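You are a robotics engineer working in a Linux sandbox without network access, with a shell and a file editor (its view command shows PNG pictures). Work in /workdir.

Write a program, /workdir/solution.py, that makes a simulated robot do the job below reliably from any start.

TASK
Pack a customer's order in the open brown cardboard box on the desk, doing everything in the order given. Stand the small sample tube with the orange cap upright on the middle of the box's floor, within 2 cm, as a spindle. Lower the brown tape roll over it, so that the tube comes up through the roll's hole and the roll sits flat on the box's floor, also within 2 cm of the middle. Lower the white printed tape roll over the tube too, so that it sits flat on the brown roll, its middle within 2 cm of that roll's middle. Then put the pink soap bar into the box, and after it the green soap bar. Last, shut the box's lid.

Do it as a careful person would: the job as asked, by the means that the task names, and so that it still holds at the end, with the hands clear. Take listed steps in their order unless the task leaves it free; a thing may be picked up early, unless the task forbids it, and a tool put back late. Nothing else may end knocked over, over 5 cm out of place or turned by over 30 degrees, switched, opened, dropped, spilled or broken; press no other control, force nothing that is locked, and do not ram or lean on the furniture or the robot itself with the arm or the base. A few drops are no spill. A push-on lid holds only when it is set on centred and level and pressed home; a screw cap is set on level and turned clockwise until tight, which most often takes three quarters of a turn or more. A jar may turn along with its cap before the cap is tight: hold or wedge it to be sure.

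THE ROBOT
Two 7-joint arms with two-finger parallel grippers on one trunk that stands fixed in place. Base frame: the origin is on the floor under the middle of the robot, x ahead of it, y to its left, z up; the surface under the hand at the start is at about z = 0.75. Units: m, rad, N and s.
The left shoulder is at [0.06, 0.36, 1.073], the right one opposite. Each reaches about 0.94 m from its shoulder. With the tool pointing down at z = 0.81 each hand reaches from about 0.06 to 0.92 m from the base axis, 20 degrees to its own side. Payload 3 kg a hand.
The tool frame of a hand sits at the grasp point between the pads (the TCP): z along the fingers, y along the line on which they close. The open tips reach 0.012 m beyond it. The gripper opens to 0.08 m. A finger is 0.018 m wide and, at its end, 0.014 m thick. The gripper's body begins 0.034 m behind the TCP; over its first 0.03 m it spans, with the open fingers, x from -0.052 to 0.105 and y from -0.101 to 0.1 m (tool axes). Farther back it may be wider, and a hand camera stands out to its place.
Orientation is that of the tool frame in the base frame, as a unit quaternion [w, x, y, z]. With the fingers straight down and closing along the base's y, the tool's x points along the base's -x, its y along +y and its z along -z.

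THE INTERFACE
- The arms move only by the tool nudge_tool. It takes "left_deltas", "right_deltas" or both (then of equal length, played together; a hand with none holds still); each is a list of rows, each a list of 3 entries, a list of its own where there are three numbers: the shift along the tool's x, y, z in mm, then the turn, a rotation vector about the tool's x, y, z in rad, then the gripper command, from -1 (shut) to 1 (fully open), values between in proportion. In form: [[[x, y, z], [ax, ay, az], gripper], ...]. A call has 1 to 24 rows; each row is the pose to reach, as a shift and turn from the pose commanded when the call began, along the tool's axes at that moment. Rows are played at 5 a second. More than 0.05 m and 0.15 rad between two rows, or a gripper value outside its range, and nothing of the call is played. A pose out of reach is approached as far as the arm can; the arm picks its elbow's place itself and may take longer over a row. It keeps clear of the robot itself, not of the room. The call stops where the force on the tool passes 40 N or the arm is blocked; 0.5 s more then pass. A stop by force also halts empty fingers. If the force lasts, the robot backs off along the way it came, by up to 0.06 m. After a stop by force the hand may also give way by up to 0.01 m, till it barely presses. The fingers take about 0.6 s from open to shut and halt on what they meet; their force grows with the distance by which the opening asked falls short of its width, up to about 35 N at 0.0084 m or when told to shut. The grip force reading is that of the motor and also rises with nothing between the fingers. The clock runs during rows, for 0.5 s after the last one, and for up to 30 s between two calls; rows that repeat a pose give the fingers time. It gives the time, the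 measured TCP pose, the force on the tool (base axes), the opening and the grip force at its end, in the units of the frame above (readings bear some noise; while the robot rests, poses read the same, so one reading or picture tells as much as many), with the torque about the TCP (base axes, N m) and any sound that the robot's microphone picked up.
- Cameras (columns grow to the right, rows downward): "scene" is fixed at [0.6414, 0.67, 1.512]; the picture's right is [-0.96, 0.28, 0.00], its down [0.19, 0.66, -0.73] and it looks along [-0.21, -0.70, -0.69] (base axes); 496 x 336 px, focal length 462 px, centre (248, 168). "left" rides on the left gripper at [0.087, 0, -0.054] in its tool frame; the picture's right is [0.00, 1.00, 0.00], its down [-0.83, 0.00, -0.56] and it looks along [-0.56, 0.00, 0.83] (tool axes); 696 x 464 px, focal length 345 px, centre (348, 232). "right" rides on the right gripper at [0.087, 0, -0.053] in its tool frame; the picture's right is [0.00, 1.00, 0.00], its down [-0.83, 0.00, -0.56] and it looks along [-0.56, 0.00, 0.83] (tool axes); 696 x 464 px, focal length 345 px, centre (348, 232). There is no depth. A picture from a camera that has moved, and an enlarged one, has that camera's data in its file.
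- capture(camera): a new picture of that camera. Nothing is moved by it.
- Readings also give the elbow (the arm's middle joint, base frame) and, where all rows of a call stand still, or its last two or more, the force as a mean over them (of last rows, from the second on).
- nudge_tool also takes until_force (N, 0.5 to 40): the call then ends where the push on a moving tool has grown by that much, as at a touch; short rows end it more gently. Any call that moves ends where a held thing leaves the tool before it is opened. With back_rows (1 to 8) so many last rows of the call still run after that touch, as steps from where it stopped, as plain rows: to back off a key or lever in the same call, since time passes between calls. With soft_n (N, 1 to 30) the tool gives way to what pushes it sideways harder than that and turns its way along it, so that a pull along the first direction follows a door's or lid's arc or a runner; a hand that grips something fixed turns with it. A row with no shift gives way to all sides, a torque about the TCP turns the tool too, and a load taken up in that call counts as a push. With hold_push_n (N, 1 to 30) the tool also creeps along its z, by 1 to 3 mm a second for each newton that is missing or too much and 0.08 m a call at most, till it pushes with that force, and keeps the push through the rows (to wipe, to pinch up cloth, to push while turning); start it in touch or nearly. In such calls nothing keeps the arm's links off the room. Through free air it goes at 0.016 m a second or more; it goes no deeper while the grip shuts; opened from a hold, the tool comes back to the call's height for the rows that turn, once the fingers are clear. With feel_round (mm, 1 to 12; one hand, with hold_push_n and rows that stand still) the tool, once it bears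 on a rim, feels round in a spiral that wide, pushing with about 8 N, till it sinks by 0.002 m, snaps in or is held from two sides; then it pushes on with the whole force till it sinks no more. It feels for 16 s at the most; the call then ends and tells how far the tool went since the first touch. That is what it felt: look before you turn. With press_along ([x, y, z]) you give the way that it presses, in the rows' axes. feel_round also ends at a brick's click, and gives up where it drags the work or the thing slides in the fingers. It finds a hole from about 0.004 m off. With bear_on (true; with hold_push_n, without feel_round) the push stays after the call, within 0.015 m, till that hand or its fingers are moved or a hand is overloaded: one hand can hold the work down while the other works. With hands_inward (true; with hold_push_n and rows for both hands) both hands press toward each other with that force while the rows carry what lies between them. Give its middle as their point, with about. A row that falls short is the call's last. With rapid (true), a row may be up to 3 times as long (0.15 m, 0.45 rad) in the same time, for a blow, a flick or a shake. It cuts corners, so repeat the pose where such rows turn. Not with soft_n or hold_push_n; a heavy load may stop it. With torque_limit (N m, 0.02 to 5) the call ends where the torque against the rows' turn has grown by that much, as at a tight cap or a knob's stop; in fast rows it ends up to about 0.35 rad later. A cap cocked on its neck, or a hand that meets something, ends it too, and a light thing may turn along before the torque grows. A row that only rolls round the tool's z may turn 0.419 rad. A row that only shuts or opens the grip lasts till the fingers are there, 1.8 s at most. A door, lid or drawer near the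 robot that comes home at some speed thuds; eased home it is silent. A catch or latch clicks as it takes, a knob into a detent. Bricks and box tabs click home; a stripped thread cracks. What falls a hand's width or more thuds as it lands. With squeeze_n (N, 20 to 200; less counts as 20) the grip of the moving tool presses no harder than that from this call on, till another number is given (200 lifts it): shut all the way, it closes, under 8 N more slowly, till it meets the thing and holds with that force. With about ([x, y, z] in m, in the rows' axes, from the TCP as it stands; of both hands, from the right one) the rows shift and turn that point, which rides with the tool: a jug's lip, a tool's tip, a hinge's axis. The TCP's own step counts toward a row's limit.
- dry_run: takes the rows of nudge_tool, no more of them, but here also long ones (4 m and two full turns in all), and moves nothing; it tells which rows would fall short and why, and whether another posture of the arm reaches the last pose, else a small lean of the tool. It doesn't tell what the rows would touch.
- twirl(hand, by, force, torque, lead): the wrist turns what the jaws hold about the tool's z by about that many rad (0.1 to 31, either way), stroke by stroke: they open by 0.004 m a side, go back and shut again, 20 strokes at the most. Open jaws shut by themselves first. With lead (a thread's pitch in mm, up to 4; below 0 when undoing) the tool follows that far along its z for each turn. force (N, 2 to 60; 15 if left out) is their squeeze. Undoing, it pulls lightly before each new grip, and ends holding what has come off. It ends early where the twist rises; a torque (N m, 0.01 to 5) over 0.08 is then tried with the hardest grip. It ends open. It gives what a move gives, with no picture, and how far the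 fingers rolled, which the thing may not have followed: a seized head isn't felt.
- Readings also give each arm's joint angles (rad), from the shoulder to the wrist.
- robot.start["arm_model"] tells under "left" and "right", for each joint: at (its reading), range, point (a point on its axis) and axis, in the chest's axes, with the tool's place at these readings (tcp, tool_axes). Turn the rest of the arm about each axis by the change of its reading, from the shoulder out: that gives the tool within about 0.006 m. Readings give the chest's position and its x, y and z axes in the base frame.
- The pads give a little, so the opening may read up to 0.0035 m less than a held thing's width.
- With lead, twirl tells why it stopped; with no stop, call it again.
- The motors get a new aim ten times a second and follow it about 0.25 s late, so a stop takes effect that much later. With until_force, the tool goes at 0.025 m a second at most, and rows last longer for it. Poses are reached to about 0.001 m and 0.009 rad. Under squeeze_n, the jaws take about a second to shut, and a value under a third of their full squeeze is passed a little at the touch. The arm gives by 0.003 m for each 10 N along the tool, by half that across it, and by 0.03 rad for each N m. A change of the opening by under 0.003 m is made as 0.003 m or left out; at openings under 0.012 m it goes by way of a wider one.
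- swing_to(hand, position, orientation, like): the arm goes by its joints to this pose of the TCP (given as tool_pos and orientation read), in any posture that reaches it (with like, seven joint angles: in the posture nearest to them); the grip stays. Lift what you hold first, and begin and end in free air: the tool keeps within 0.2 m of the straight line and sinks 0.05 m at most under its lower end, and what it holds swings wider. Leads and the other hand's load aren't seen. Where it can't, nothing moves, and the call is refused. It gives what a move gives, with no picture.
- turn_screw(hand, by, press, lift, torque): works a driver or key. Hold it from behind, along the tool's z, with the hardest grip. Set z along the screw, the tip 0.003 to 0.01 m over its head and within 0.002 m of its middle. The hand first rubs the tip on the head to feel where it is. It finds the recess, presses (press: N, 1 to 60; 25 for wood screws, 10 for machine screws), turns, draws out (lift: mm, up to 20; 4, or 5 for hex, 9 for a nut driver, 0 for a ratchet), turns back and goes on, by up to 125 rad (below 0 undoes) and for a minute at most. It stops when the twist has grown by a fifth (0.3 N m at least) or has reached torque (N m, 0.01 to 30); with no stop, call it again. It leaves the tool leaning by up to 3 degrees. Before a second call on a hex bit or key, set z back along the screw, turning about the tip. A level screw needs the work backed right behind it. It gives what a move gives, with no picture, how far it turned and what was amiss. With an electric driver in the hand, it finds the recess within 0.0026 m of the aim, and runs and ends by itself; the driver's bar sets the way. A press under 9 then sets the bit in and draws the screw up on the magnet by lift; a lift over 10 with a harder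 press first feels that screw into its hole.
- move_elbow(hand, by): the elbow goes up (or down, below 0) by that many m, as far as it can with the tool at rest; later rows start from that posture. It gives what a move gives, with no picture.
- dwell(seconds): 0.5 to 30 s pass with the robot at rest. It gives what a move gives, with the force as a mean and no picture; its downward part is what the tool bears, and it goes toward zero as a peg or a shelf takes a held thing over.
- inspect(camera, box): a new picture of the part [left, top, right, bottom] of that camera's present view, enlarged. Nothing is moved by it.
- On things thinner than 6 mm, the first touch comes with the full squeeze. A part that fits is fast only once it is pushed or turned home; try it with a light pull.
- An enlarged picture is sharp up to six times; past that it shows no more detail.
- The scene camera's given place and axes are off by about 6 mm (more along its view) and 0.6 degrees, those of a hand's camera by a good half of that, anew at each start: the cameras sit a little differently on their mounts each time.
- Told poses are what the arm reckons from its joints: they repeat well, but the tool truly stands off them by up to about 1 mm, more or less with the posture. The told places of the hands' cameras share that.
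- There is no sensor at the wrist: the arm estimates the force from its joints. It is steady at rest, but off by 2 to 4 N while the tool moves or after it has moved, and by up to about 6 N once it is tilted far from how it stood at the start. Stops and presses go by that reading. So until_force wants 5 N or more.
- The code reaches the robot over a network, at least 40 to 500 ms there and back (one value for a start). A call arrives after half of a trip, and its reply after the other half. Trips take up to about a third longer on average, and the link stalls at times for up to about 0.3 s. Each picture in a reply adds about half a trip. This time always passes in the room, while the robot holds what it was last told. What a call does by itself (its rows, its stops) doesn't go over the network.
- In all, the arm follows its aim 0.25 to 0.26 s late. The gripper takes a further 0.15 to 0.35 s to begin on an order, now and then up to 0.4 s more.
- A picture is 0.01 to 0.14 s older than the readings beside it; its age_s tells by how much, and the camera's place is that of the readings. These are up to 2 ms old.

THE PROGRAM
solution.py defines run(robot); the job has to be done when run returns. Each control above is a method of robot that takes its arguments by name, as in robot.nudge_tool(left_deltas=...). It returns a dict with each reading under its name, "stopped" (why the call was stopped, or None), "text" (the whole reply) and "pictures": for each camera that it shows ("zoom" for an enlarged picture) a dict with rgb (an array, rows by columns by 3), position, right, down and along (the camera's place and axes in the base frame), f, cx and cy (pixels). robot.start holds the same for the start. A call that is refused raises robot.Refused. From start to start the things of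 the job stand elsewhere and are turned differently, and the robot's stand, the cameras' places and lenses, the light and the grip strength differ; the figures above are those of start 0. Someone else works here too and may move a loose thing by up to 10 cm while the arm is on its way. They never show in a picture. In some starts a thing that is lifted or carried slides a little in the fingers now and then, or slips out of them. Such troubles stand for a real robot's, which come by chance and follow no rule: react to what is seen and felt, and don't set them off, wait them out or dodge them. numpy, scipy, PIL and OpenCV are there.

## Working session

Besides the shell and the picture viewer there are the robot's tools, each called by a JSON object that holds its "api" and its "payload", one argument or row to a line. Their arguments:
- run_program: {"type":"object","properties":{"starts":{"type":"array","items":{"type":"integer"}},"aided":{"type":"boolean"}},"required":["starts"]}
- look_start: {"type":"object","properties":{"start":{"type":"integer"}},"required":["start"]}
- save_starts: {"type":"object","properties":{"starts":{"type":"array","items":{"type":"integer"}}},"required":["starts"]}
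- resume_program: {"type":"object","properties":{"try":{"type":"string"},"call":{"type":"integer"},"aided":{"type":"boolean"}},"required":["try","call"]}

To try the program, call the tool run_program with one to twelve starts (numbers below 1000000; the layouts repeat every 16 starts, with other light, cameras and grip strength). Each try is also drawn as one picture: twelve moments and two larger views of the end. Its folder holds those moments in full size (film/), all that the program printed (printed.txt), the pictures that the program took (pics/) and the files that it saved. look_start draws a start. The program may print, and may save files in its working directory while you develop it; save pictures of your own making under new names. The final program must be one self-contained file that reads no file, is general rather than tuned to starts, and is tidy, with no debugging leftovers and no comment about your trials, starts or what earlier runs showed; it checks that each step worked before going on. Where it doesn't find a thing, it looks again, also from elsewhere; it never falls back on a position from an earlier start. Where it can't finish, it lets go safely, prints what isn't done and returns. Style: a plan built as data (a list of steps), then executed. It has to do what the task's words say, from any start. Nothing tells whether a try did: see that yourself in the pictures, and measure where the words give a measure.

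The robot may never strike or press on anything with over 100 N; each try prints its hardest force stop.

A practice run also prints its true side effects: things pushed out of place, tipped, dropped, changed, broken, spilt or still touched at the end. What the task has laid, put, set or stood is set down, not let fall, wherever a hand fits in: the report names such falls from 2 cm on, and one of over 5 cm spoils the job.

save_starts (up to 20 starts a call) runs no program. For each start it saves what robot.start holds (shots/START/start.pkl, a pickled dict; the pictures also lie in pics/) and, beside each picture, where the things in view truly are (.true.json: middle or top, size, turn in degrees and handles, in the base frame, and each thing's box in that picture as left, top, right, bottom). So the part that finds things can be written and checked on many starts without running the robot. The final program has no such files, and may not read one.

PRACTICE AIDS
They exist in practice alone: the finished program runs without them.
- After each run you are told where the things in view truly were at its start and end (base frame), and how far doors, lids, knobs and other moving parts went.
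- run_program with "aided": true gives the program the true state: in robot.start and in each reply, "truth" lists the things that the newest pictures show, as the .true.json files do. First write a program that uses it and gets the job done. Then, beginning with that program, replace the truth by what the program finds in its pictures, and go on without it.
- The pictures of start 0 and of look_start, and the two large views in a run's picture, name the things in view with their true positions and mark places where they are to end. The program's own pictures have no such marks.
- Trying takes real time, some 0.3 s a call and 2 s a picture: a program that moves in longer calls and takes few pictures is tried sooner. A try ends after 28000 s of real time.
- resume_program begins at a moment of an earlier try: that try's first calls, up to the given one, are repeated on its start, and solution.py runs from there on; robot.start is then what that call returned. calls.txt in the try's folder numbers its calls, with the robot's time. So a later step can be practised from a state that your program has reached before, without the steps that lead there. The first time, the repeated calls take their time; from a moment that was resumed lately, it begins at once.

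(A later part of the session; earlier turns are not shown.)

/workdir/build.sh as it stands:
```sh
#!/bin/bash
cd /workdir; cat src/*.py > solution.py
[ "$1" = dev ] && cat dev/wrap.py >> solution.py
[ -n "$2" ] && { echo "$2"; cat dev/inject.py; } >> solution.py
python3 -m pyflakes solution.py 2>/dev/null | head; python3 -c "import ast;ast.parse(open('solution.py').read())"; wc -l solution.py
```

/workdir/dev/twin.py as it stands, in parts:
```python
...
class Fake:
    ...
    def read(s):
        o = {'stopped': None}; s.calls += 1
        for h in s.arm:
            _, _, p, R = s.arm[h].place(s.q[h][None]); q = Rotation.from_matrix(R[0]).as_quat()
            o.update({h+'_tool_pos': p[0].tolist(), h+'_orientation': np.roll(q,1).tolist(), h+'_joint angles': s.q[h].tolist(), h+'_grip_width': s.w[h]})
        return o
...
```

```bash
cd /workdir; ls runs/044_start5 | head -20; grep -n "stands_out\|slipped out of the fingers" src/*.py; grep -v "^    v.* \(brown\|white\|pink\|green\)" runs/044_start5/log.txt | grep -v "r=0.008\|r=0.420\|calibr" | cut -c1-150 | head -70
```

```text
arm.pkl
calls.txt
film.png
log.txt
printed.txt
solution.py
v001.pkl
v002.pkl
v003.pkl
v004.pkl
v005.pkl
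v006.pkl
v007.pkl
v008.pkl
v009.pkl
v010.pkl
v011.pkl
v012.pkl
v013.pkl
v014.pkl
src/b_view.py:124:    stands_out = warmth > np.median(around(view, view.warmth, places, 0.024, 12), axis=1) + 0.4
src/b_view.py:125:    is_lit = view.sample(view.light, places) > np.where(stands_out, -0.95, -0.6)
src/c_hand.py:263:                raise Slipped(f"the {self.way.thing.kind.name} slipped out of the fingers")
src/e_plan.py:91:                raise Slipped("the box slipped out of the fingers") from None
    v1 box upr r=0.200 s=0.64 [ 0.337 -0.139] yaw 3 err [ 0.6 -0.3] z [0.75, 0.863] tilt 0
  [30] way tube left grip [ 0.469 -0.086  0.815] 3/15 -> [ 0.337 -0.139  0.819] 3/15 cpu 0.2
    v4 tube upr r=0.110 s=0.69 [ 0.468 -0.087] yaw 0 err [-0.5 -1.3] z [0.75, 0.825] tilt 1
  [49] way tube left grip [ 0.468 -0.087  0.815] 3/15 -> [ 0.337 -0.139  0.819] 3/15 cpu 0.1
    [60] l [ 0.4683 -0.0872  0.8151] w=0.029 F=[0.6, 1.5, 0.5]  
    [60] l [ 0.4682 -0.0872  0.8151] w=0.029 F=[0.5, 1.4, 0.5]  
Dropping at yaw 60.0
    [72] l [ 0.3478 -0.1713  0.952 ] w=0.0799 F=[0.1, 1.3, -2.2]  ['heard: thud']
Trouble with 'stand the tube on the middle of the box's floor': the tube was dropped.
    [73] l [ 0.3477 -0.1713  0.952 ] w=0.0558 F=[0.1, 1.3, -2.2]  
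    [74] l [ 0.3477 -0.1713  0.952 ] w=0.0396 F=[0.1, 1.3, -2.2]  
    v6 box upr r=0.130 s=0.61 [ 0.337 -0.139] yaw 3 err [ 1.3 -0.1] z [0.75, 0.863] tilt 0
    v7 tube lyi r=0.250 s=0.75 [ 0.371 -0.136] yaw 58 err [18.2 25.6] z [0.752, 0.784] tilt 89
  [108] way white left grip [0.51  0.33  0.797] -30/15 -> [0.552 0.537 0.797] -30/15 cpu 0.3
  [110] way white left grip [0.509 0.329 0.797] -30/15 -> [0.552 0.537 0.797] -30/15 cpu 0.3
    [118] l [0.5096 0.329  0.7973] w=0.0442 F=[-0.8, -0.7, 0.2]  
    [119] l [0.5096 0.329  0.7973] w=0.0446 F=[-0.9, -0.8, 0.1]  
    [128] l [0.5518 0.5365 0.7973] w=0.0449 F=[0.3, 1.9, 0.5] stopped in row 6 (left hand): the force on th 
    [129] l [0.5518 0.5365 0.7972] w=0.035 F=[0.0, 1.3, 1.2]  
    [132] l [0.5519 0.5368 0.8198] w=0.0601 F=[0.6, 0.7, -1.2]  
    v9 box upr r=0.130 s=0.63 [ 0.337 -0.139] yaw 3 err [0.6 0.1] z [0.75, 0.863] tilt 0
    [152] l [ 0.4228 -0.2099  0.8573] w=0.004 F=[-0.3, 0.9, -0.7]  
    [153] l [ 0.4229 -0.2099  0.8573] w=0.004 F=[-0.1, 1.2, -1.7]  
    [176] l [0.6206 0.5498 1.0137] w=0.004 F=[0.7, 1.8, -5.1]  ['heard: thud']
    [198] l [ 0.4224 -0.2085  0.8573] w=0.03 F=[-1.5, 0.3, 1.8]  
  [199] way white left grip [0.552 0.537 0.797] -30/15 -> [0.509 0.329 0.797] -30/15 cpu 0.3
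  [204] way white left grip [0.546 0.54  0.797] -30/15 -> [0.509 0.329 0.797] -30/15 cpu 0.3
    [213] l [0.5456 0.5402 0.7967] w=0.0459 F=[-0.2, 0.5, 0.9]  
    [214] l [0.5458 0.5403 0.797 ] w=0.0462 F=[-0.3, 1.7, 0.8]  
    [222] l [0.5103 0.3294 0.7972] w=0.0462 F=[0.3, -0.2, 1.2] stopped in row 6 (left hand): the force on th 
    [224] l [0.5098 0.3283 0.7971] w=0.0347 F=[0.7, -0.2, 2.5]  
    [226] l [0.51   0.3294 0.8197] w=0.0597 F=[1.1, 1.4, 0.7]  
    v11 box upr r=0.130 s=0.68 [ 0.337 -0.138] yaw 3 err [ 1.2 -0.7] z [0.75, 0.863] tilt 0
    v11 tube upr r=0.160 s=0.25 [ 0.247 -0.008] yaw 0 err [-543.2 -410.3] z [0.67, 0.745] tilt 0
    v12 tube upr r=0.250 s=0.35 [0.423 0.631] yaw 0 err [-367.4  229. ] z [0.67, 0.745] tilt 0
    v13 tube upr r=0.250 s=0.34 [0.57  0.011] yaw 0 err [-220.2 -391.5] z [0.67, 0.745] tilt 0
    v14 tube upr r=0.250 s=0.23 [0.813 0.029] yaw 0 err [  23.3 -373.1] z [0.67, 0.745] tilt 0
    v15 tube lyi r=0.250 s=0.39 [ 0.437 -0.225] yaw 180 err [-352.7 -626.9] z [0.67, 0.745] tilt 0
    v16 tube upr r=0.250 s=0.30 [ 0.424 -0.111] yaw 0 err [-366.2 -512.7] z [0.67, 0.745] tilt 0
    v17 tube upr r=0.250 s=0.24 [0.423 0.355] yaw 0 err [-367.2  -47.2] z [0.67, 0.745] tilt 0
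    v18 tube upr r=0.250 s=0.24 [0.788 0.14 ] yaw 0 err [  -1.9 -262.2] z [0.67, 0.745] tilt 0
    v19 tube lyi r=0.250 s=0.25 [0.444 0.592] yaw 86 err [-345.9  189.5] z [0.67, 0.745] tilt 0
    v20 tube upr r=0.250 s=0.26 [0.685 0.773] yaw 0 err [-105.4  371.4] z [0.67, 0.745] tilt 0
    v21 tube lyi r=0.250 s=0.32 [0.356 0.698] yaw 268 err [-434.2  295.7] z [0.67, 0.745] tilt 0
    [309] move_elbow [-0.213, 0.066, -0.567, 2.276, 0.394, 1.183, 0.567] [0.1391, 0.4221, 1.3842] None
    v22 tube upr r=0.250 s=0.22 [0.424 0.329] yaw 0 err [-365.9  -73.3] z [0.67, 0.745] tilt 0
    v23 tube upr r=0.250 s=0.29 [ 0.411 -0.014] yaw 0 err [-378.8 -415.6] z [0.67, 0.745] tilt 0
    v24 tube upr r=0.250 s=0.29 [0.257 0.01 ] yaw 0 err [-533.4 -391.5] z [0.67, 0.745] tilt 0
Trouble with 'stand the tube on the middle of the box's floor': the tube is not to be seen.
    v25 box upr r=0.130 s=0.64 [ 0.337 -0.138] yaw 3 err [ 1.  -0.6] z [0.75, 0.863] tilt 0
    v25 tube upr r=0.140 s=0.24 [ 0.284 -0.236] yaw 0 err [-505.8 -638.2] z [0.67, 0.745] tilt 0
    v26 box upr r=0.130 s=0.69 [ 0.337 -0.138] yaw 3 err [ 1.1 -0.7] z [0.75, 0.863] tilt 0
    v26 tube upr r=0.140 s=0.24 [ 0.288 -0.232] yaw 0 err [-501.8 -634.1] z [0.67, 0.745] tilt 0
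    v27 tube upr r=0.250 s=0.32 [0.401 0.639] yaw 0 err [-389.4  236.8] z [0.67, 0.745] tilt 0
    v28 tube upr r=0.250 s=0.35 [0.569 0.01 ] yaw 0 err [-221.2 -392.3] z [0.67, 0.745] tilt 0
    v29 tube upr r=0.250 s=0.23 [0.751 0.007] yaw 0 err [ -38.8 -395.2] z [0.67, 0.745] tilt 0
    v30 tube lyi r=0.250 s=0.40 [ 0.437 -0.224] yaw 180 err [-352.6 -626.1] z [0.67, 0.745] tilt 0
    v31 tube upr r=0.250 s=0.25 [ 0.425 -0.106] yaw 0 err [-365.5 -507.8] z [0.67, 0.745] tilt 0
    v32 tube upr r=0.250 s=0.23 [0.424 0.358] yaw 0 err [-366.3  -44.1] z [0.67, 0.745] tilt 0
    v33 tube lyi r=0.250 s=0.25 [0.818 0.123] yaw 182 err [  28.5 -279. ] z [0.67, 0.745] tilt 0
    v34 tube upr r=0.250 s=0.27 [0.355 0.536] yaw 0 err [-434.6  134.4] z [0.67, 0.745] tilt 0
    [413] move_elbow [0.106, 0.11, -0.457, 2.246, 0.572, 1.045, 0.866] [0.1711, 0.3849, 1.3788] None
    v35 tube upr r=0.250 s=0.28 [0.46 0.58] yaw 0 err [-330.4  178.5] z [0.67, 0.745] tilt 0
    [418] move_elbow [-0.215, 0.545, -0.332, 1.641, 0.742, 1.101, 1.206] [0.2801, 0.4349, 1.3031] None
    v36 tube upr r=0.250 s=0.31 [0.431 0.78 ] yaw 0 err [-358.9  378.2] z [0.67, 0.745] tilt 0
    [427] move_elbow [-0.319, 0.059, -0.459, 2.281, 0.382, 1.175, 0.581] [0.1359, 0.4239, 1.3842] None
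    v37 tube upr r=0.250 s=0.22 [0.424 0.329] yaw 0 err [-366.5  -73.1] z [0.67, 0.745] tilt 0
    v38 tube upr r=0.250 s=0.28 [ 0.252 -0.021] yaw 0 err [-537.6 -423.5] z [0.67, 0.745] tilt 0
    v39 tube upr r=0.250 s=0.27 [0.257 0.011] yaw 0 err [-533.3 -390.9] z [0.67, 0.745] tilt 0
Trouble with 'stand the tube on the middle of the box's floor': the tube is not to be seen.
```

View /workdir/runs/044_start5/film.png

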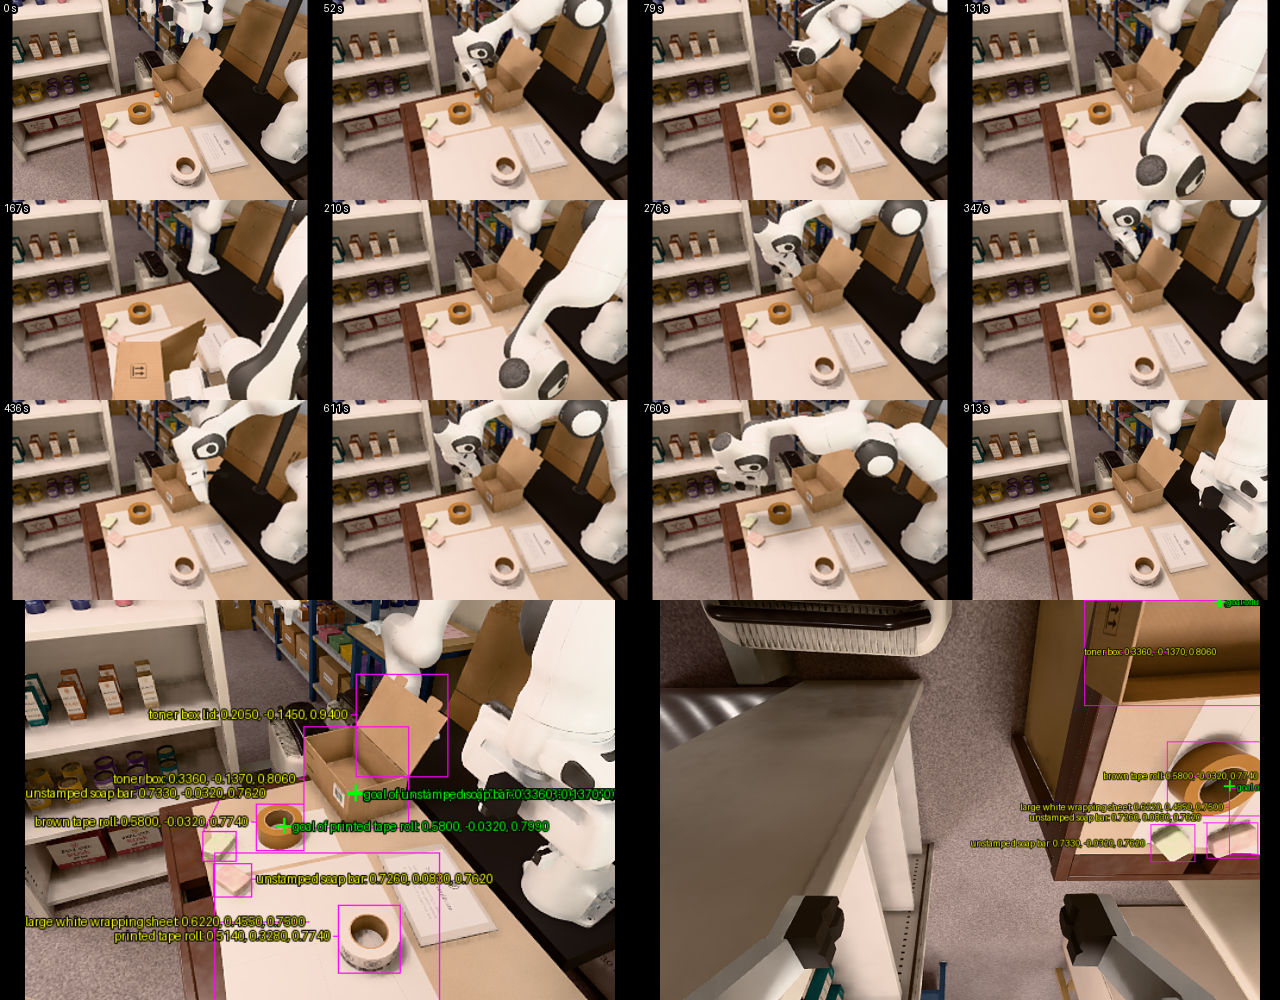

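```bash
cd /workdir && for s in 2 6 7 8 9; do echo == $s; grep "tube lyi r=0.250 s=0.[5-9]\|heard\|way white\|tube upr r=0.250 s=0.[5-9]" runs/044_start$s/log.txt | cut -c1-130; done
```

```text
== 2
    [78] l [ 0.2887 -0.1232  0.9532] w=0.0796 F=[1.5, 0.5, -0.5]  ['heard: thud']
    v7 tube lyi r=0.250 s=0.71 [ 0.308 -0.09 ] yaw 59 err [16.3 26.3] z [0.748, 0.789] tilt 89
  [117] way white left grip [0.497 0.196 0.797] -30/15 -> [0.552 0.537 0.797] -30/15 cpu 0.3
  [122] way white left grip [0.497 0.195 0.797] -30/15 -> [0.552 0.537 0.797] -30/15 cpu 0.3
  [226] way white left grip [0.552 0.537 0.797] 0/15 -> [0.497 0.195 0.797] 0/15 cpu 0.3
  [232] way white left grip [0.551 0.538 0.797] 0/15 -> [0.497 0.195 0.797] 0/15 cpu 0.3
    v12 tube lyi r=0.250 s=0.55 [0.659 0.55 ] yaw 286 err [  9.1 -28.7] z [0.745, 0.783] tilt 89
== 6
    [76] l [ 0.3046 -0.1498  0.9529] w=0.0796 F=[-0.7, -0.9, -1.2]  ['heard: thud']
    v7 tube lyi r=0.250 s=0.78 [ 0.325 -0.162] yaw 330 err [ 26.6 -15.9] z [0.752, 0.784] tilt 89
  [112] way white left grip [0.544 0.261 0.797] 0/15 -> [0.552 0.537 0.797] 0/15 cpu 0.3
  [115] way white left grip [0.544 0.261 0.797] 0/15 -> [0.552 0.537 0.797] 0/15 cpu 0.3
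  [212] way white left grip [0.552 0.537 0.797] 0/15 -> [0.544 0.261 0.797] 0/15 cpu 0.3
  [217] way white left grip [0.552 0.536 0.797] 0/15 -> [0.544 0.261 0.797] 0/15 cpu 0.3
    v12 tube lyi r=0.250 s=0.65 [0.634 0.527] yaw 100 err [-5.4 30.4] z [0.746, 0.782] tilt 89
== 7
    [82] l [ 0.3359 -0.0095  0.9537] w=0.08 F=[1.0, -0.9, -0.2]  ['heard: thud']
    v7 tube lyi r=0.250 s=0.69 [ 0.352 -0.032] yaw 301 err [ 18.5 -26. ] z [0.75, 0.786] tilt 89
  [100] way white left grip [0.526 0.303 0.797] 0/15 -> [0.552 0.537 0.797] 0/15 cpu 0.4
  [116] way white left grip [0.526 0.305 0.797] 0/15 -> [0.552 0.537 0.797] 0/15 cpu 0.3
  [216] way white left grip [0.552 0.537 0.797] 0/15 -> [0.526 0.305 0.797] 0/15 cpu 0.3
  [221] way white left grip [0.552 0.536 0.797] 0/15 -> [0.526 0.305 0.797] 0/15 cpu 0.3
== 8
    [71] l [ 0.2964 -0.123   0.9532] w=0.08 F=[1.7, -0.1, 1.5]  ['heard: thud']
    v7 tube lyi r=0.250 s=0.69 [ 0.305 -0.158] yaw 285 err [  7.2 -29.8] z [0.753, 0.783] tilt 89
  [107] way white left grip [0.517 0.297 0.797] 0/15 -> [0.552 0.537 0.797] 0/15 cpu 0.4
  [110] way white left grip [0.518 0.299 0.797] 0/15 -> [0.552 0.537 0.797] 0/15 cpu 0.3
  [198] way white left grip [0.552 0.537 0.797] 0/15 -> [0.518 0.299 0.797] 0/15 cpu 0.3
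  [203] way white left grip [0.553 0.536 0.797] 0/15 -> [0.518 0.299 0.797] 0/15 cpu 0.3
    v12 tube lyi r=0.250 s=0.67 [0.619 0.515] yaw 168 err [-29.4   9. ] z [0.745, 0.783] tilt 89
== 9
    [70] l [ 0.3375 -0.155   0.9541] w=0.0799 F=[-1.0, -0.5, -1.7]  ['heard: thud']
    v7 tube lyi r=0.250 s=0.73 [ 0.331 -0.187] yaw 256 err [ -5.9 -28.5] z [0.748, 0.788] tilt 89
  [106] way white left grip [0.548 0.325 0.797] 0/15 -> [0.552 0.537 0.797] 0/15 cpu 0.3
  [109] way white left grip [0.548 0.324 0.797] 0/15 -> [0.552 0.537 0.797] 0/15 cpu 0.4
  [202] way white left grip [0.552 0.537 0.797] 0/15 -> [0.548 0.324 0.797] 0/15 cpu 0.3
  [208] way white left grip [0.552 0.536 0.797] 0/15 -> [0.548 0.324 0.797] 0/15 cpu 0.3
    v12 tube lyi r=0.250 s=0.64 [0.634 0.562] yaw 133 err [-20.1  21.6] z [0.746, 0.782] tilt 89
```

```bash
cd /workdir && ./build.sh && awk 'length>120' solution.py; python3 - <<'E'
import ast,re,collections
s=open('solution.py').read(); t=ast.parse(s)
c=collections.Counter(re.findall(r'[A-Za-z_]\w*',s))
names=set()
for n in ast.walk(t):
    if isinstance(n,(ast.FunctionDef,ast.ClassDef)): names.add(n.name)
    if isinstance(n,ast.Name) and isinstance(n.ctx,ast.Store): names.add(n.id)
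    if isinstance(n,ast.alias): names.add(n.asname or n.name)
print([n for n in names if c[n]<2])
E
grep -n -i "truth\|open(\|pickle\|trial\|start [0-9]" solution.py; cp solution.py dev/solution_045.py; rm -rf dev/src_045; cp -r src dev/src_045
```

```text
1502 solution.py
['run']
```

{"api": "run_program", "payload": {
  "starts": [124,125,126,127,128,129,130,131,132,133,134,135]
}}

```text
start 124: the program ran to its end; ended at 341 s after 167 calls; force stops 0; side effects: none; picture: runs/045_start124/film.png
truly, at the start (base frame, m): emulsion sample tube middle [0.507, 0.07, 0.788], turned 86.0 degrees; brown tape roll middle [0.577, -0.088, 0.774], turned -54.0 degrees; printed tape roll middle [0.507, 0.193, 0.774], turned -157.0 degrees; unstamped soap bar middle [0.725, 0.078, 0.762], turned -30.0 degrees; toner box middle [0.288, -0.098, 0.806], turned 92.0 degrees; unstamped soap bar middle [0.75, -0.038, 0.762], turned 172.0 degrees; toner box lid middle [0.157, -0.102, 0.94], turned to 120.0 degrees (shut 0.0, open 130.0)
truly, at the end (base frame, m): toner box middle [0.288, -0.098, 0.806], turned 92.0 degrees; toner box lid middle [0.293, -0.098, 0.865], turned to -0.0 degrees (shut 0.0, open 130.0); large white wrapping sheet middle [0.622, 0.455, 0.75], its own corners [[0.766, 0.07, 0.75], [0.836, 0.807, 0.75], [0.478, 0.841, 0.751], [0.407, 0.104, 0.75]], 100% lying open
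truly, parts that move: toner box lid turns from 0 (shut) to 130 (open) degrees: 120 at the start, -0 to 120.1 on the way, -0 at the end; top desk pedestal drawer slides from 0 (shut) to 425 (open) mm: 0 at the start, 0 to 0 on the way, 0 at the end
Done: stand the tube on the middle of the box's floor.
Done: lower the brown tape roll over the tube.
Done: lower the white tape roll onto the brown one.
Done: put the pink soap bar into the box.
Done: put the green soap bar into the box.
Done: see that the box stands in its place.
Done: shut the lid.

start 125: the program ran to its end; ended at 358 s after 170 calls; force stops 0; side effects: none; picture: runs/045_start125/film.png
truly, at the start (base frame, m): emulsion sample tube middle [0.564, -0.073, 0.788], turned -74.0 degrees; toner box top [0.288, -0.098, 0.754], turned 92.0 degrees; brown tape roll middle [0.462, -0.064, 0.774], turned -11.0 degrees; printed tape roll middle [0.513, 0.242, 0.774], turned -27.0 degrees; unstamped soap bar middle [0.733, 0.144, 0.762], turned 179.0 degrees; toner box middle [0.288, -0.098, 0.806], turned 92.0 degrees; unstamped soap bar middle [0.684, -0.032, 0.762], turned -28.0 degrees; toner box lid middle [0.157, -0.102, 0.94], turned to 120.0 degrees (shut 0.0, open 130.0)
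truly, at the end (base frame, m): toner box middle [0.288, -0.098, 0.806], turned 92.0 degrees; toner box lid middle [0.292, -0.098, 0.865], turned to -0.0 degrees (shut 0.0, open 130.0); large white wrapping sheet middle [0.622, 0.455, 0.75], its own corners [[0.766, 0.069, 0.75], [0.837, 0.806, 0.75], [0.478, 0.841, 0.751], [0.407, 0.104, 0.75]], 100% lying open
truly, parts that move: toner box lid turns from 0 (shut) to 130 (open) degrees: 120 at the start, -0 to 120.1 on the way, -0 at the end
Done: stand the tube on the middle of the box's floor.
Done: lower the brown tape roll over the tube.
Done: lower the white tape roll onto the brown one.
Done: put the pink soap bar into the box.
Done: put the green soap bar into the box.
Done: see that the box stands in its place.
Done: shut the lid.

start 126: the program ran to its end; ended at 402 s after 219 calls; force stops 0; side effects: none; picture: runs/045_start126/film.png
truly, at the start (base frame, m): emulsion sample tube middle [0.542, 0.029, 0.788], turned -58.0 degrees; brown tape roll middle [0.549, -0.093, 0.774], turned -166.0 degrees; printed tape roll middle [0.542, 0.258, 0.774], turned 91.0 degrees; unstamped soap bar middle [0.714, 0.076, 0.762], turned -141.0 degrees; toner box middle [0.288, -0.098, 0.806], turned 92.0 degrees; unstamped soap bar middle [0.711, -0.094, 0.762], turned 124.0 degrees; toner box lid middle [0.157, -0.102, 0.94], turned to 120.0 degrees (shut 0.0, open 130.0)
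truly, at the end (base frame, m): toner box middle [0.288, -0.098, 0.806], turned 92.0 degrees; toner box lid middle [0.293, -0.098, 0.865], turned to -0.0 degrees (shut 0.0, open 130.0); large white wrapping sheet middle [0.622, 0.455, 0.75], its own corners [[0.766, 0.07, 0.75], [0.836, 0.806, 0.75], [0.478, 0.841, 0.751], [0.407, 0.104, 0.75]], 100% lying open
truly, parts that move: toner box lid turns from 0 (shut) to 130 (open) degrees: 120 at the start, -0 to 120.1 on the way, -0 at the end
Trouble with 'stand the tube on the middle of the box's floor': the tube slipped out of the fingers.
Done: stand the tube on the middle of the box's floor.
Done: lower the brown tape roll over the tube.
Done: lower the white tape roll onto the brown one.
Done: put the pink soap bar into the box.
Done: put the green soap bar into the box.
Done: see that the box stands in its place.
Done: shut the lid.

start 127: the program ran to its end; ended at 368 s after 188 calls; force stops 0; side effects: none; picture: runs/045_start127/film.png
truly, at the start (base frame, m): emulsion sample tube middle [0.641, -0.068, 0.788], turned 138.0 degrees; brown tape roll middle [0.474, -0.08, 0.774], turned -47.0 degrees; printed tape roll middle [0.528, 0.37, 0.774], turned 97.0 degrees; unstamped soap bar middle [0.536, 0.193, 0.762], turned -141.0 degrees; toner box middle [0.288, -0.098, 0.806], turned 92.0 degrees; unstamped soap bar middle [0.715, -0.032, 0.762], turned 96.0 degrees; toner box lid middle [0.157, -0.102, 0.94], turned to 120.0 degrees (shut 0.0, open 130.0); certificate holder middle [0.318, 0.26, 0.752], turned 82.0 degrees
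truly, at the end (base frame, m): toner box middle [0.288, -0.098, 0.806], turned 92.0 degrees; toner box lid middle [0.293, -0.098, 0.865], turned to -0.0 degrees (shut 0.0, open 130.0); large white wrapping sheet middle [0.622, 0.455, 0.75], its own corners [[0.765, 0.07, 0.75], [0.836, 0.806, 0.75], [0.478, 0.841, 0.751], [0.407, 0.104, 0.75]], 100% lying open
truly, parts that move: toner box lid turns from 0 (shut) to 130 (open) degrees: 120 at the start, -0 to 120.1 on the way, -0 at the end
Trouble with 'stand the tube on the middle of the box's floor': the tube slipped out of the fingers.
Done: stand the tube on the middle of the box's floor.
Done: lower the brown tape roll over the tube.
Done: lower the white tape roll onto the brown one.
Done: put the pink soap bar into the box.
Done: put the green soap bar into the box.
Done: see that the box stands in its place.
Done: shut the lid.

start 128: the program ran to its end; ended at 719 s after 343 calls; force stops 0; side effects: test tube was dropped, not set down; emulsion sample tube was let fall 11 cm into its place; picture: runs/045_start128/film.png
truly, at the start (base frame, m): emulsion sample tube middle [0.667, 0.027, 0.788], turned 167.0 degrees; brown tape roll middle [0.513, -0.053, 0.774], turned -69.0 degrees; printed tape roll middle [0.502, 0.195, 0.774], turned 122.0 degrees; unstamped soap bar middle [0.69, 0.119, 0.762], turned 119.0 degrees; toner box middle [0.288, -0.098, 0.806], turned 92.0 degrees; unstamped soap bar middle [0.71, -0.086, 0.762], turned 162.0 degrees; toner box lid middle [0.157, -0.102, 0.94], turned to 120.0 degrees (shut 0.0, open 130.0); large white wrapping sheet middle [0.622, 0.455, 0.75], its own corners [[0.766, 0.069, 0.75], [0.837, 0.806, 0.75], [0.478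, 0.841, 0.751], [0.407, 0.104, 0.75]], 100% lying open
truly, at the end (base frame, m): toner box middle [0.289, -0.099, 0.806], turned 92.0 degrees; toner box lid middle [0.294, -0.099, 0.865], turned to -0.0 degrees (shut 0.0, open 130.0); large white wrapping sheet middle [0.622, 0.455, 0.75], its own corners [[0.766, 0.07, 0.75], [0.836, 0.806, 0.75], [0.478, 0.84, 0.751], [0.407, 0.104, 0.75]], 100% lying open
truly, parts that move: toner box lid turns from 0 (shut) to 130 (open) degrees: 120 at the start, -0 to 120.1 on the way, -0 at the end
Trouble with 'stand the tube on the middle of the box's floor': the tube slipped out of the fingers.
Trouble with 'stand the tube on the middle of the box's floor': the tube slipped out of the fingers.
Trouble with 'stand the tube on the middle of the box's floor': the tube slipped out of the fingers.
Done: stand the tube on the middle of the box's floor.
Done: lower the brown tape roll over the tube.
Done: lower the white tape roll onto the brown one.
Trouble with 'put the pink soap bar into the box': the pink soap bar slipped out of the fingers.
Done: put the pink soap bar into the box.
Trouble with 'put the green soap bar into the box': the green soap bar slipped out of the fingers.
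Done: put the green soap bar into the box.
Done: see that the box stands in its place.
Done: shut the lid.

start 129: the program ran to its end; ended at 318 s after 165 calls; force stops 0; side effects: none; picture: runs/045_start129/film.png
truly, at the start (base frame, m): emulsion sample tube middle [0.486, 0.077, 0.788], turned -59.0 degrees; toner box top [0.288, -0.098, 0.754], turned 92.0 degrees; brown tape roll middle [0.527, -0.077, 0.774], turned 46.0 degrees; printed tape roll middle [0.523, 0.227, 0.774], turned -76.0 degrees; unstamped soap bar middle [0.675, 0.102, 0.762], turned -152.0 degrees; toner box middle [0.288, -0.098, 0.806], turned 92.0 degrees; unstamped soap bar middle [0.679, -0.086, 0.762], turned -2.0 degrees; toner box lid middle [0.157, -0.102, 0.94], turned to 120.0 degrees (shut 0.0, open 130.0)
truly, at the end (base frame, m): toner box middle [0.288, -0.098, 0.806], turned 92.0 degrees; toner box lid middle [0.293, -0.098, 0.865], turned to -0.0 degrees (shut 0.0, open 130.0); large white wrapping sheet middle [0.622, 0.455, 0.75], its own corners [[0.766, 0.069, 0.75], [0.836, 0.806, 0.75], [0.478, 0.84, 0.751], [0.408, 0.104, 0.75]], 100% lying open
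truly, parts that move: toner box lid turns from 0 (shut) to 130 (open) degrees: 120 at the start, -0 to 120.1 on the way, -0 at the end; top desk pedestal drawer slides from 0 (shut) to 425 (open) mm: 0 at the start, 0 to 0 on the way, 0 at the end
Done: stand the tube on the middle of the box's floor.
Done: lower the brown tape roll over the tube.
Done: lower the white tape roll onto the brown one.
Done: put the pink soap bar into the box.
Done: put the green soap bar into the box.
Done: see that the box stands in its place.
Done: shut the lid.

start 130: the program ran to its end; ended at 344 s after 169 calls; force stops 0; side effects: none; picture: runs/045_start130/film.png
truly, at the start (base frame, m): emulsion sample tube middle [0.457, 0.075, 0.788], turned 124.0 degrees; toner box top [0.288, -0.098, 0.754], turned 92.0 degrees; brown tape roll middle [0.629, -0.08, 0.774], turned 2.0 degrees; printed tape roll middle [0.496, 0.195, 0.774], turned 176.0 degrees; unstamped soap bar middle [0.729, 0.145, 0.762], turned 2.0 degrees; toner box middle [0.288, -0.098, 0.806], turned 92.0 degrees; unstamped soap bar middle [0.745, -0.089, 0.762], turned 112.0 degrees; toner box lid middle [0.157, -0.102, 0.94], turned to 120.0 degrees (shut 0.0, open 130.0)
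truly, at the end (base frame, m): toner box middle [0.288, -0.098, 0.806], turned 92.0 degrees; toner box lid middle [0.293, -0.098, 0.865], turned to -0.0 degrees (shut 0.0, open 130.0); large white wrapping sheet middle [0.622, 0.455, 0.75], its own corners [[0.765, 0.07, 0.75], [0.836, 0.806, 0.75], [0.478, 0.841, 0.751], [0.407, 0.104, 0.75]], 100% lying open
truly, parts that move: toner box lid turns from 0 (shut) to 130 (open) degrees: 120 at the start, -0 to 120.1 on the way, -0 at the end
Done: stand the tube on the middle of the box's floor.
Done: lower the brown tape roll over the tube.
Done: lower the white tape roll onto the brown one.
Done: put the pink soap bar into the box.
Done: put the green soap bar into the box.
Done: see that the box stands in its place.
Done: shut the lid.

start 131: the program ran to its end; ended at 332 s after 168 calls; force stops 0; side effects: none; picture: runs/045_start131/film.png
truly, at the start (base frame, m): emulsion sample tube middle [0.623, 0.071, 0.788], turned -80.0 degrees; toner box top [0.313, -0.032, 0.754], turned 90.0 degrees; brown tape roll middle [0.508, -0.048, 0.774], turned 173.0 degrees; printed tape roll middle [0.516, 0.296, 0.774], turned -20.0 degrees; unstamped soap bar middle [0.722, 0.086, 0.762], turned 122.0 degrees; toner box middle [0.313, -0.032, 0.806], turned 90.0 degrees; unstamped soap bar middle [0.701, -0.094, 0.762], turned 179.0 degrees; toner box lid middle [0.182, -0.032, 0.94], turned to 120.0 degrees (shut 0.0, open 130.0)
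truly, at the end (base frame, m): toner box middle [0.313, -0.032, 0.806], turned 90.0 degrees; unstamped soap bar middle [0.333, 0.066, 0.792], turned -2.0 degrees; toner box lid middle [0.318, -0.032, 0.865], turned to -0.0 degrees (shut 0.0, open 130.0); large white wrapping sheet middle [0.622, 0.455, 0.75], its own corners [[0.766, 0.07, 0.75], [0.837, 0.806, 0.75], [0.478, 0.841, 0.751], [0.407, 0.104, 0.75]], 100% lying open
truly, parts that move: toner box lid turns from 0 (shut) to 130 (open) degrees: 120 at the start, -0 to 120.1 on the way, -0 at the end
Done: stand the tube on the middle of the box's floor.
Done: lower the brown tape roll over the tube.
Done: lower the white tape roll onto the brown one.
Done: put the pink soap bar into the box.
Done: put the green soap bar into the box.
Done: see that the box stands in its place.
Done: shut the lid.

start 132: the program ran to its end; ended at 347 s after 183 calls; force stops 0; side effects: none; picture: runs/045_start132/film.png
truly, at the start (base frame, m): emulsion sample tube middle [0.559, 0.042, 0.788], turned 135.0 degrees; toner box top [0.349, -0.142, 0.754], turned 93.0 degrees; brown tape roll middle [0.535, -0.092, 0.774], turned 73.0 degrees; printed tape roll middle [0.533, 0.176, 0.774], turned -78.0 degrees; unstamped soap bar middle [0.731, 0.146, 0.762], turned 168.0 degrees; toner box middle [0.349, -0.142, 0.806], turned 93.0 degrees; unstamped soap bar middle [0.712, -0.11, 0.762], turned 73.0 degrees; toner box lid middle [0.218, -0.148, 0.94], turned to 120.0 degrees (shut 0.0, open 130.0)
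truly, at the end (base frame, m): toner box middle [0.349, -0.142, 0.806], turned 93.0 degrees; toner box lid middle [0.354, -0.141, 0.865], turned to -0.0 degrees (shut 0.0, open 130.0); large white wrapping sheet middle [0.622, 0.455, 0.75], its own corners [[0.766, 0.069, 0.75], [0.836, 0.806, 0.75], [0.478, 0.84, 0.751], [0.407, 0.104, 0.75]], 100% lying open
truly, parts that move: toner box lid turns from 0 (shut) to 130 (open) degrees: 120 at the start, -0 to 120.1 on the way, -0 at the end; top desk pedestal drawer slides from 0 (shut) to 425 (open) mm: 0 at the start, 0 to 0 on the way, 0 at the end; middle desk pedestal drawer slides from 0 (shut) to 425 (open) mm: 0 at the start, 0 to 0 on the way, 0 at the end
Done: stand the tube on the middle of the box's floor.
Done: lower the brown tape roll over the tube.
Done: lower the white tape roll onto the brown one.
Trouble with 'put the pink soap bar into the box': the pink soap bar slipped out of the fingers.
Done: put the pink soap bar into the box.
Done: put the green soap bar into the box.
Done: see that the box stands in its place.
Done: shut the lid.

start 133: the program ran to its end; ended at 654 s after 340 calls; force stops 0; side effects: none; picture: runs/045_start133/film.png
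truly, at the start (base frame, m): emulsion sample tube middle [0.469, -0.086, 0.788], turned -175.0 degrees; brown tape roll middle [0.58, -0.032, 0.774], turned 126.0 degrees; printed tape roll middle [0.51, 0.329, 0.774], turned -153.0 degrees; unstamped soap bar middle [0.726, 0.083, 0.762], turned 121.0 degrees; toner box middle [0.336, -0.139, 0.806], turned 93.0 degrees; unstamped soap bar middle [0.733, -0.032, 0.762], turned 46.0 degrees; toner box lid middle [0.205, -0.146, 0.94], turned to 120.0 degrees (shut 0.0, open 130.0)
truly, at the end (base frame, m): toner box middle [0.359, -0.143, 0.806], turned 94.0 degrees; toner box lid middle [0.364, -0.142, 0.865], turned to -0.0 degrees (shut 0.0, open 130.0); large white wrapping sheet middle [0.622, 0.455, 0.75], its own corners [[0.765, 0.07, 0.75], [0.836, 0.806, 0.75], [0.478, 0.841, 0.751], [0.407, 0.104, 0.75]], 100% lying open
truly, parts that move: toner box lid turns from 0 (shut) to 130 (open) degrees: 120 at the start, -0 to 120.5 on the way, -0 at the end
Trouble with 'stand the tube on the middle of the box's floor': the tube slipped out of the fingers.
Trouble with 'stand the tube on the middle of the box's floor': the box slipped out of the fingers.
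Done: stand the tube on the middle of the box's floor.
Done: lower the brown tape roll over the tube.
Done: lower the white tape roll onto the brown one.
Trouble with 'put the pink soap bar into the box': the pink soap bar slipped out of the fingers.
Done: put the pink soap bar into the box.
Done: put the green soap bar into the box.
Done: see that the box stands in its place.
Done: shut the lid.

start 134: the program ran to its end; ended at 319 s after 165 calls; force stops 0; side effects: none; picture: runs/045_start134/film.png
truly, at the start (base frame, m): emulsion sample tube middle [0.447, -0.019, 0.788], turned -106.0 degrees; brown tape roll middle [0.565, -0.033, 0.774], turned 30.0 degrees; printed tape roll middle [0.544, 0.261, 0.774], turned -14.0 degrees; unstamped soap bar middle [0.705, 0.079, 0.762], turned -93.0 degrees; toner box middle [0.288, -0.098, 0.806], turned 92.0 degrees; unstamped soap bar middle [0.707, -0.083, 0.762], turned 6.0 degrees; toner box lid middle [0.157, -0.102, 0.94], turned to 120.0 degrees (shut 0.0, open 130.0)
truly, at the end (base frame, m): toner box middle [0.288, -0.098, 0.806], turned 92.0 degrees; toner box lid middle [0.293, -0.098, 0.865], turned to -0.0 degrees (shut 0.0, open 130.0); large white wrapping sheet middle [0.622, 0.455, 0.75], its own corners [[0.766, 0.07, 0.75], [0.836, 0.806, 0.75], [0.478, 0.841, 0.751], [0.407, 0.104, 0.75]], 100% lying open
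truly, parts that move: toner box lid turns from 0 (shut) to 130 (open) degrees: 120 at the start, -0 to 120 on the way, -0 at the end
Done: stand the tube on the middle of the box's floor.
Done: lower the brown tape roll over the tube.
Done: lower the white tape roll onto the brown one.
Done: put the pink soap bar into the box.
Done: put the green soap bar into the box.
Done: see that the box stands in its place.
Done: shut the lid.

start 135: the program ran to its end; ended at 480 s after 261 calls; force stops 0; side effects: none; picture: runs/045_start135/film.png
truly, at the start (base frame, m): emulsion sample tube middle [0.575, 0.075, 0.788], turned -162.0 degrees; toner box top [0.317, -0.053, 0.754], turned 88.0 degrees; brown tape roll middle [0.57, -0.034, 0.774], turned 15.0 degrees; printed tape roll middle [0.526, 0.305, 0.774], turned -89.0 degrees; unstamped soap bar middle [0.713, 0.086, 0.762], turned 110.0 degrees; toner box middle [0.317, -0.053, 0.806], turned 88.0 degrees; unstamped soap bar middle [0.741, -0.047, 0.762], turned 59.0 degrees; toner box lid middle [0.186, -0.049, 0.94], turned to 120.0 degrees (shut 0.0, open 130.0); large white wrapping sheet middle [0.622, 0.455, 0.75], its own corners [[0.766, 0.07, 0.75], [0.836, 0.806, 0.75], [0.478, 0.841, 0.751], [0.407, 0.104, 0.75]], 100% lying open
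truly, at the end (base frame, m): emulsion sample tube middle [0.315, -0.054, 0.791], turned -46.0 degrees; brown tape roll middle [0.315, -0.055, 0.778], turned -15.0 degrees; printed tape roll middle [0.318, -0.057, 0.826], turned -68.0 degrees; unstamped soap bar middle [0.332, -0.151, 0.792], turned -3.0 degrees; toner box middle [0.313, -0.053, 0.806], turned 90.0 degrees; toner box lid middle [0.318, -0.053, 0.865], turned to -0.0 degrees (shut 0.0, open 130.0); large white wrapping sheet middle [0.622, 0.455, 0.75], its own corners [[0.766, 0.07, 0.75], [0.836, 0.806, 0.75], [0.478, 0.841, 0.751], [0.407, 0.104, 0.75]], 100% lying open
truly, parts that move: toner box lid turns from 0 (shut) to 130 (open) degrees: 120 at the start, -0 to 120.1 on the way, -0 at the end
Trouble with 'stand the tube on the middle of the box's floor': the tube slipped out of the fingers.
Trouble with 'stand the tube on the middle of the box's floor': the tube slipped out of the fingers.
Done: stand the tube on the middle of the box's floor.
Done: lower the brown tape roll over the tube.
Done: lower the white tape roll onto the brown one.
Done: put the pink soap bar into the box.
Trouble with 'put the green soap bar into the box': the green soap bar slipped out of the fingers.
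Done: put the green soap bar into the box.
Done: see that the box stands in its place.
Done: shut the lid.
```

```bash
cd /workdir && ls runs/045_start128 runs/045_start128/pics | head -80 | tr '\n' ' '; echo; head -215 runs/045_start128/calls.txt | cut -c1-170 | grep -v dry_run
```

```text
runs/045_start128: calls.txt film film.png pics printed.txt solution.py  runs/045_start128/pics: 000_left.json 000_left.png 000_right.json 000_right.png 000_scene.json 000_scene.png 005_left.json 005_left.png 011_right.json 011_right.png 016_left.json 016_left.png 020_left.json 020_left.png 037_left.json 037_left.png 041_left.json 041_left.png 045_left.json 045_left.png 064_left.json 064_left.png 068_left.json 068_left.png 072_left.json 072_left.png 089_left.json 089_left.png 092_left.json 092_left.png 096_left.json 096_left.png 115_left.json 115_left.png 141_left.json 141_left.png 159_left.json 159_left.png 163_left.json 163_left.png 166_left.json 166_left.png 183_left.json 183_left.png 193_left.json 193_left.png 202_left.json 202_left.png 205_left.json 205_left.png 214_left.json 214_left.png 216_left.json 216_left.png 226_left.json 226_left.png 229_left.json 229_left.png 238_left.json 238_left.png 240_left.json 240_left.png 251_left.json 251_left.png 254_left.json 254_left.png 270_left.json 270_left.png 284_left.json 284_left.png 287_left.json 
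1 3.1 s nudge_tool
3 6.8 s nudge_tool
4 7.1 s capture
5 14.6 s nudge_tool
7 20.1 s nudge_tool
8 20.4 s capture
9 25.6 s nudge_tool
11 29.1 s nudge_tool
12 29.5 s capture
14 39.1 s nudge_tool
15 39.5 s capture
17 46.5 s nudge_tool
18 48.3 s nudge_tool
19 49.9 s nudge_tool
20 50.9 s nudge_tool
21 52.3 s nudge_tool
22 53.8 s nudge_tool
23 55.2 s nudge_tool
24 56.6 s nudge_tool
25 58.9 s dwell
27 62.3 s nudge_tool
28 62.6 s capture
30 68.2 s nudge_tool
31 68.5 s capture
33 72.2 s nudge_tool
34 72.5 s capture
36 78.7 s nudge_tool
37 80.3 s nudge_tool
38 81.8 s nudge_tool
39 82.8 s nudge_tool
40 84.3 s nudge_tool
41 89.1 s nudge_tool
42 90.9 s nudge_tool
43 92.5 s nudge_tool
44 93.7 s nudge_tool
45 95.1 s nudge_tool
46 97.4 s dwell
48 99.4 s nudge_tool
49 99.7 s capture
51 103.4 s nudge_tool
52 103.7 s capture
54 109.9 s nudge_tool
55 110.2 s capture
57 116.7 s nudge_tool
58 118.3 s nudge_tool
59 119.8 s nudge_tool
60 120.9 s nudge_tool
61 122.3 s nudge_tool
62 125.0 s nudge_tool
63 126.5 s nudge_tool
64 127.8 s nudge_tool
65 129.2 s nudge_tool
66 131.5 s dwell
68 133.9 s nudge_tool
69 134.2 s capture
71 138.1 s nudge_tool
72 138.5 s capture
74 148.2 s nudge_tool
75 148.5 s capture
77 153.2 s nudge_tool
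78 155.0 s nudge_tool
79 156.5 s nudge_tool
80 157.6 s nudge_tool
81 159.0 s nudge_tool
82 162.6 s nudge_tool
83 165.4 s nudge_tool
84 167.4 s nudge_tool
85 168.9 s nudge_tool
86 170.4 s nudge_tool
87 171.9 s nudge_tool
88 173.3 s nudge_tool
90 178.2 s nudge_tool
91 178.6 s capture
92 185.2 s nudge_tool
93 188.9 s nudge_tool
94 190.6 s nudge_tool
95 192.0 s nudge_tool
96 193.0 s nudge_tool
97 197.8 s nudge_tool
98 202.8 s nudge_tool
99 207.6 s nudge_tool
100 212.4 s nudge_tool
101 217.2 s nudge_tool
102 222.1 s nudge_tool
103 227.1 s nudge_tool
104 231.9 s nudge_tool
105 233.5 s nudge_tool
106 236.7 s nudge_tool
107 238.3 s nudge_tool
108 239.8 s nudge_tool
109 241.1 s nudge_tool
111 246.1 s nudge_tool
112 246.4 s capture
114 251.1 s nudge_tool
115 252.9 s nudge_tool
116 258.8 s nudge_tool
117 259.8 s nudge_tool
118 261.2 s nudge_tool
119 264.8 s nudge_tool
120 267.6 s nudge_tool
121 269.6 s nudge_tool
122 271.0 s nudge_tool
123 272.3 s nudge_tool
124 273.7 s nudge_tool
125 275.1 s nudge_tool
127 278.5 s nudge_tool
128 278.8 s capture
130 288.4 s nudge_tool
131 288.7 s capture
133 292.6 s nudge_tool
134 292.9 s capture
136 298.1 s nudge_tool
137 299.7 s nudge_tool
138 301.9 s nudge_tool
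139 303.1 s nudge_tool
140 304.5 s nudge_tool
141 309.3 s nudge_tool
142 312.1 s nudge_tool
143 314.2 s nudge_tool
144 315.7 s nudge_tool
145 317.2 s nudge_tool
146 318.6 s nudge_tool
148 322.5 s nudge_tool
149 322.8 s capture
151 329.1 s nudge_tool
152 330.7 s nudge_tool
153 332.9 s nudge_tool
154 333.9 s nudge_tool
155 335.4 s nudge_tool
156 340.2 s nudge_tool
157 341.4 s nudge_tool
158 341.7 s capture
159 349.9 s nudge_tool
160 351.9 s nudge_tool
161 353.1 s nudge_tool
162 354.4 s nudge_tool
163 355.8 s nudge_tool
165 358.0 s nudge_tool
166 358.3 s capture
168 365.1 s nudge_tool
169 365.5 s capture
171 370.2 s nudge_tool
172 371.8 s nudge_tool
173 373.4 s nudge_tool
174 374.4 s nudge_tool
175 375.8 s nudge_tool
176 379.1 s nudge_tool
177 379.4 s capture
178 381.5 s nudge_tool
179 381.8 s capture
180 390.7 s nudge_tool
181 392.7 s nudge_tool
182 394.4 s nudge_tool
183 395.8 s nudge_tool
184 397.4 s nudge_tool
185 398.8 s nudge_tool
187 401.1 s nudge_tool
188 401.5 s capture
190 407.6 s nudge_tool
191 408.0 s capture
193 412.7 s nudge_tool
194 414.3 s nudge_tool
195 415.8 s nudge_tool
196 416.9 s nudge_tool
197 418.3 s nudge_tool
198 422.5 s nudge_tool
199 422.9 s capture
200 424.9 s nudge_tool
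201 425.3 s capture
202 432.1 s nudge_tool
203 434.1 s nudge_tool
204 435.7 s nudge_tool
205 436.7 s nudge_tool
206 437.9 s nudge_tool
207 439.4 s nudge_tool
208 440.9 s nudge_tool
210 443.1 s nudge_tool
211 443.4 s capture
213 450.7 s nudge_tool
214 451.0 s capture
```

View /workdir/runs/045_start128/film.png

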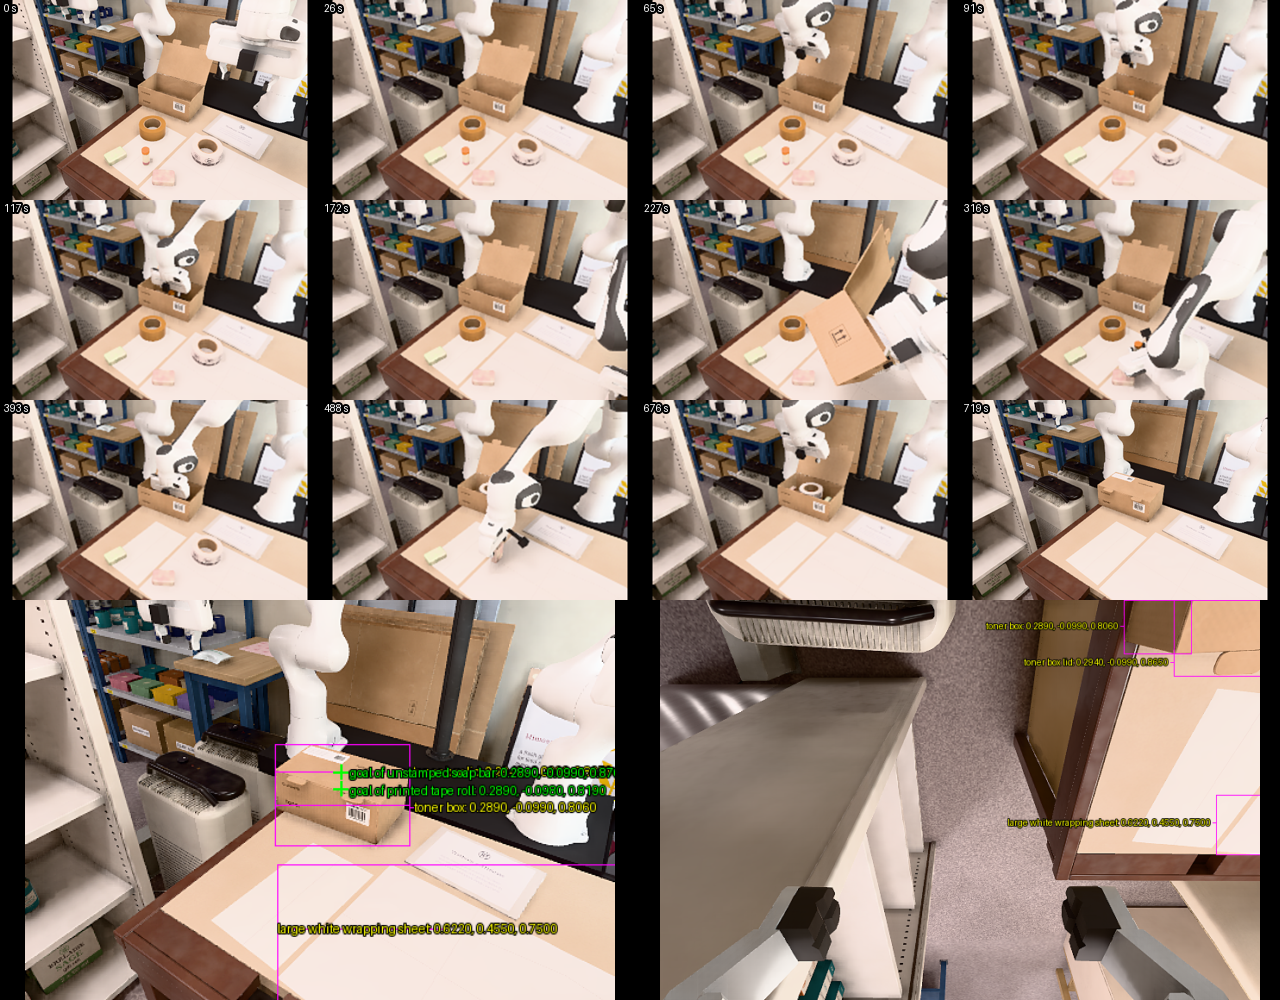

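```bash
cd /workdir && cat > solution.py <<'E'
def run(robot):
    s = robot.start
    print({k: s.get(k) for k in ("t", "stopped", "left_tool_pos", "left_orientation", "left_grip_width", "left_gripper_force", "left_force")})
    o = robot.capture(camera="left")
    print([t for t in o["truth"] if "tube" in t["name"]])
E
python3 - <<'E'
import cv2,numpy as np
ims=[cv2.imread(f'/workdir/runs/045_start128/pics/{n}_left.png') for n in ('064','072','089','092')]
cv2.imwrite('/tmp/z.png',np.vstack([np.hstack(ims[:2]),np.hstack(ims[2:])]))
E
```

```text
(no output)
```

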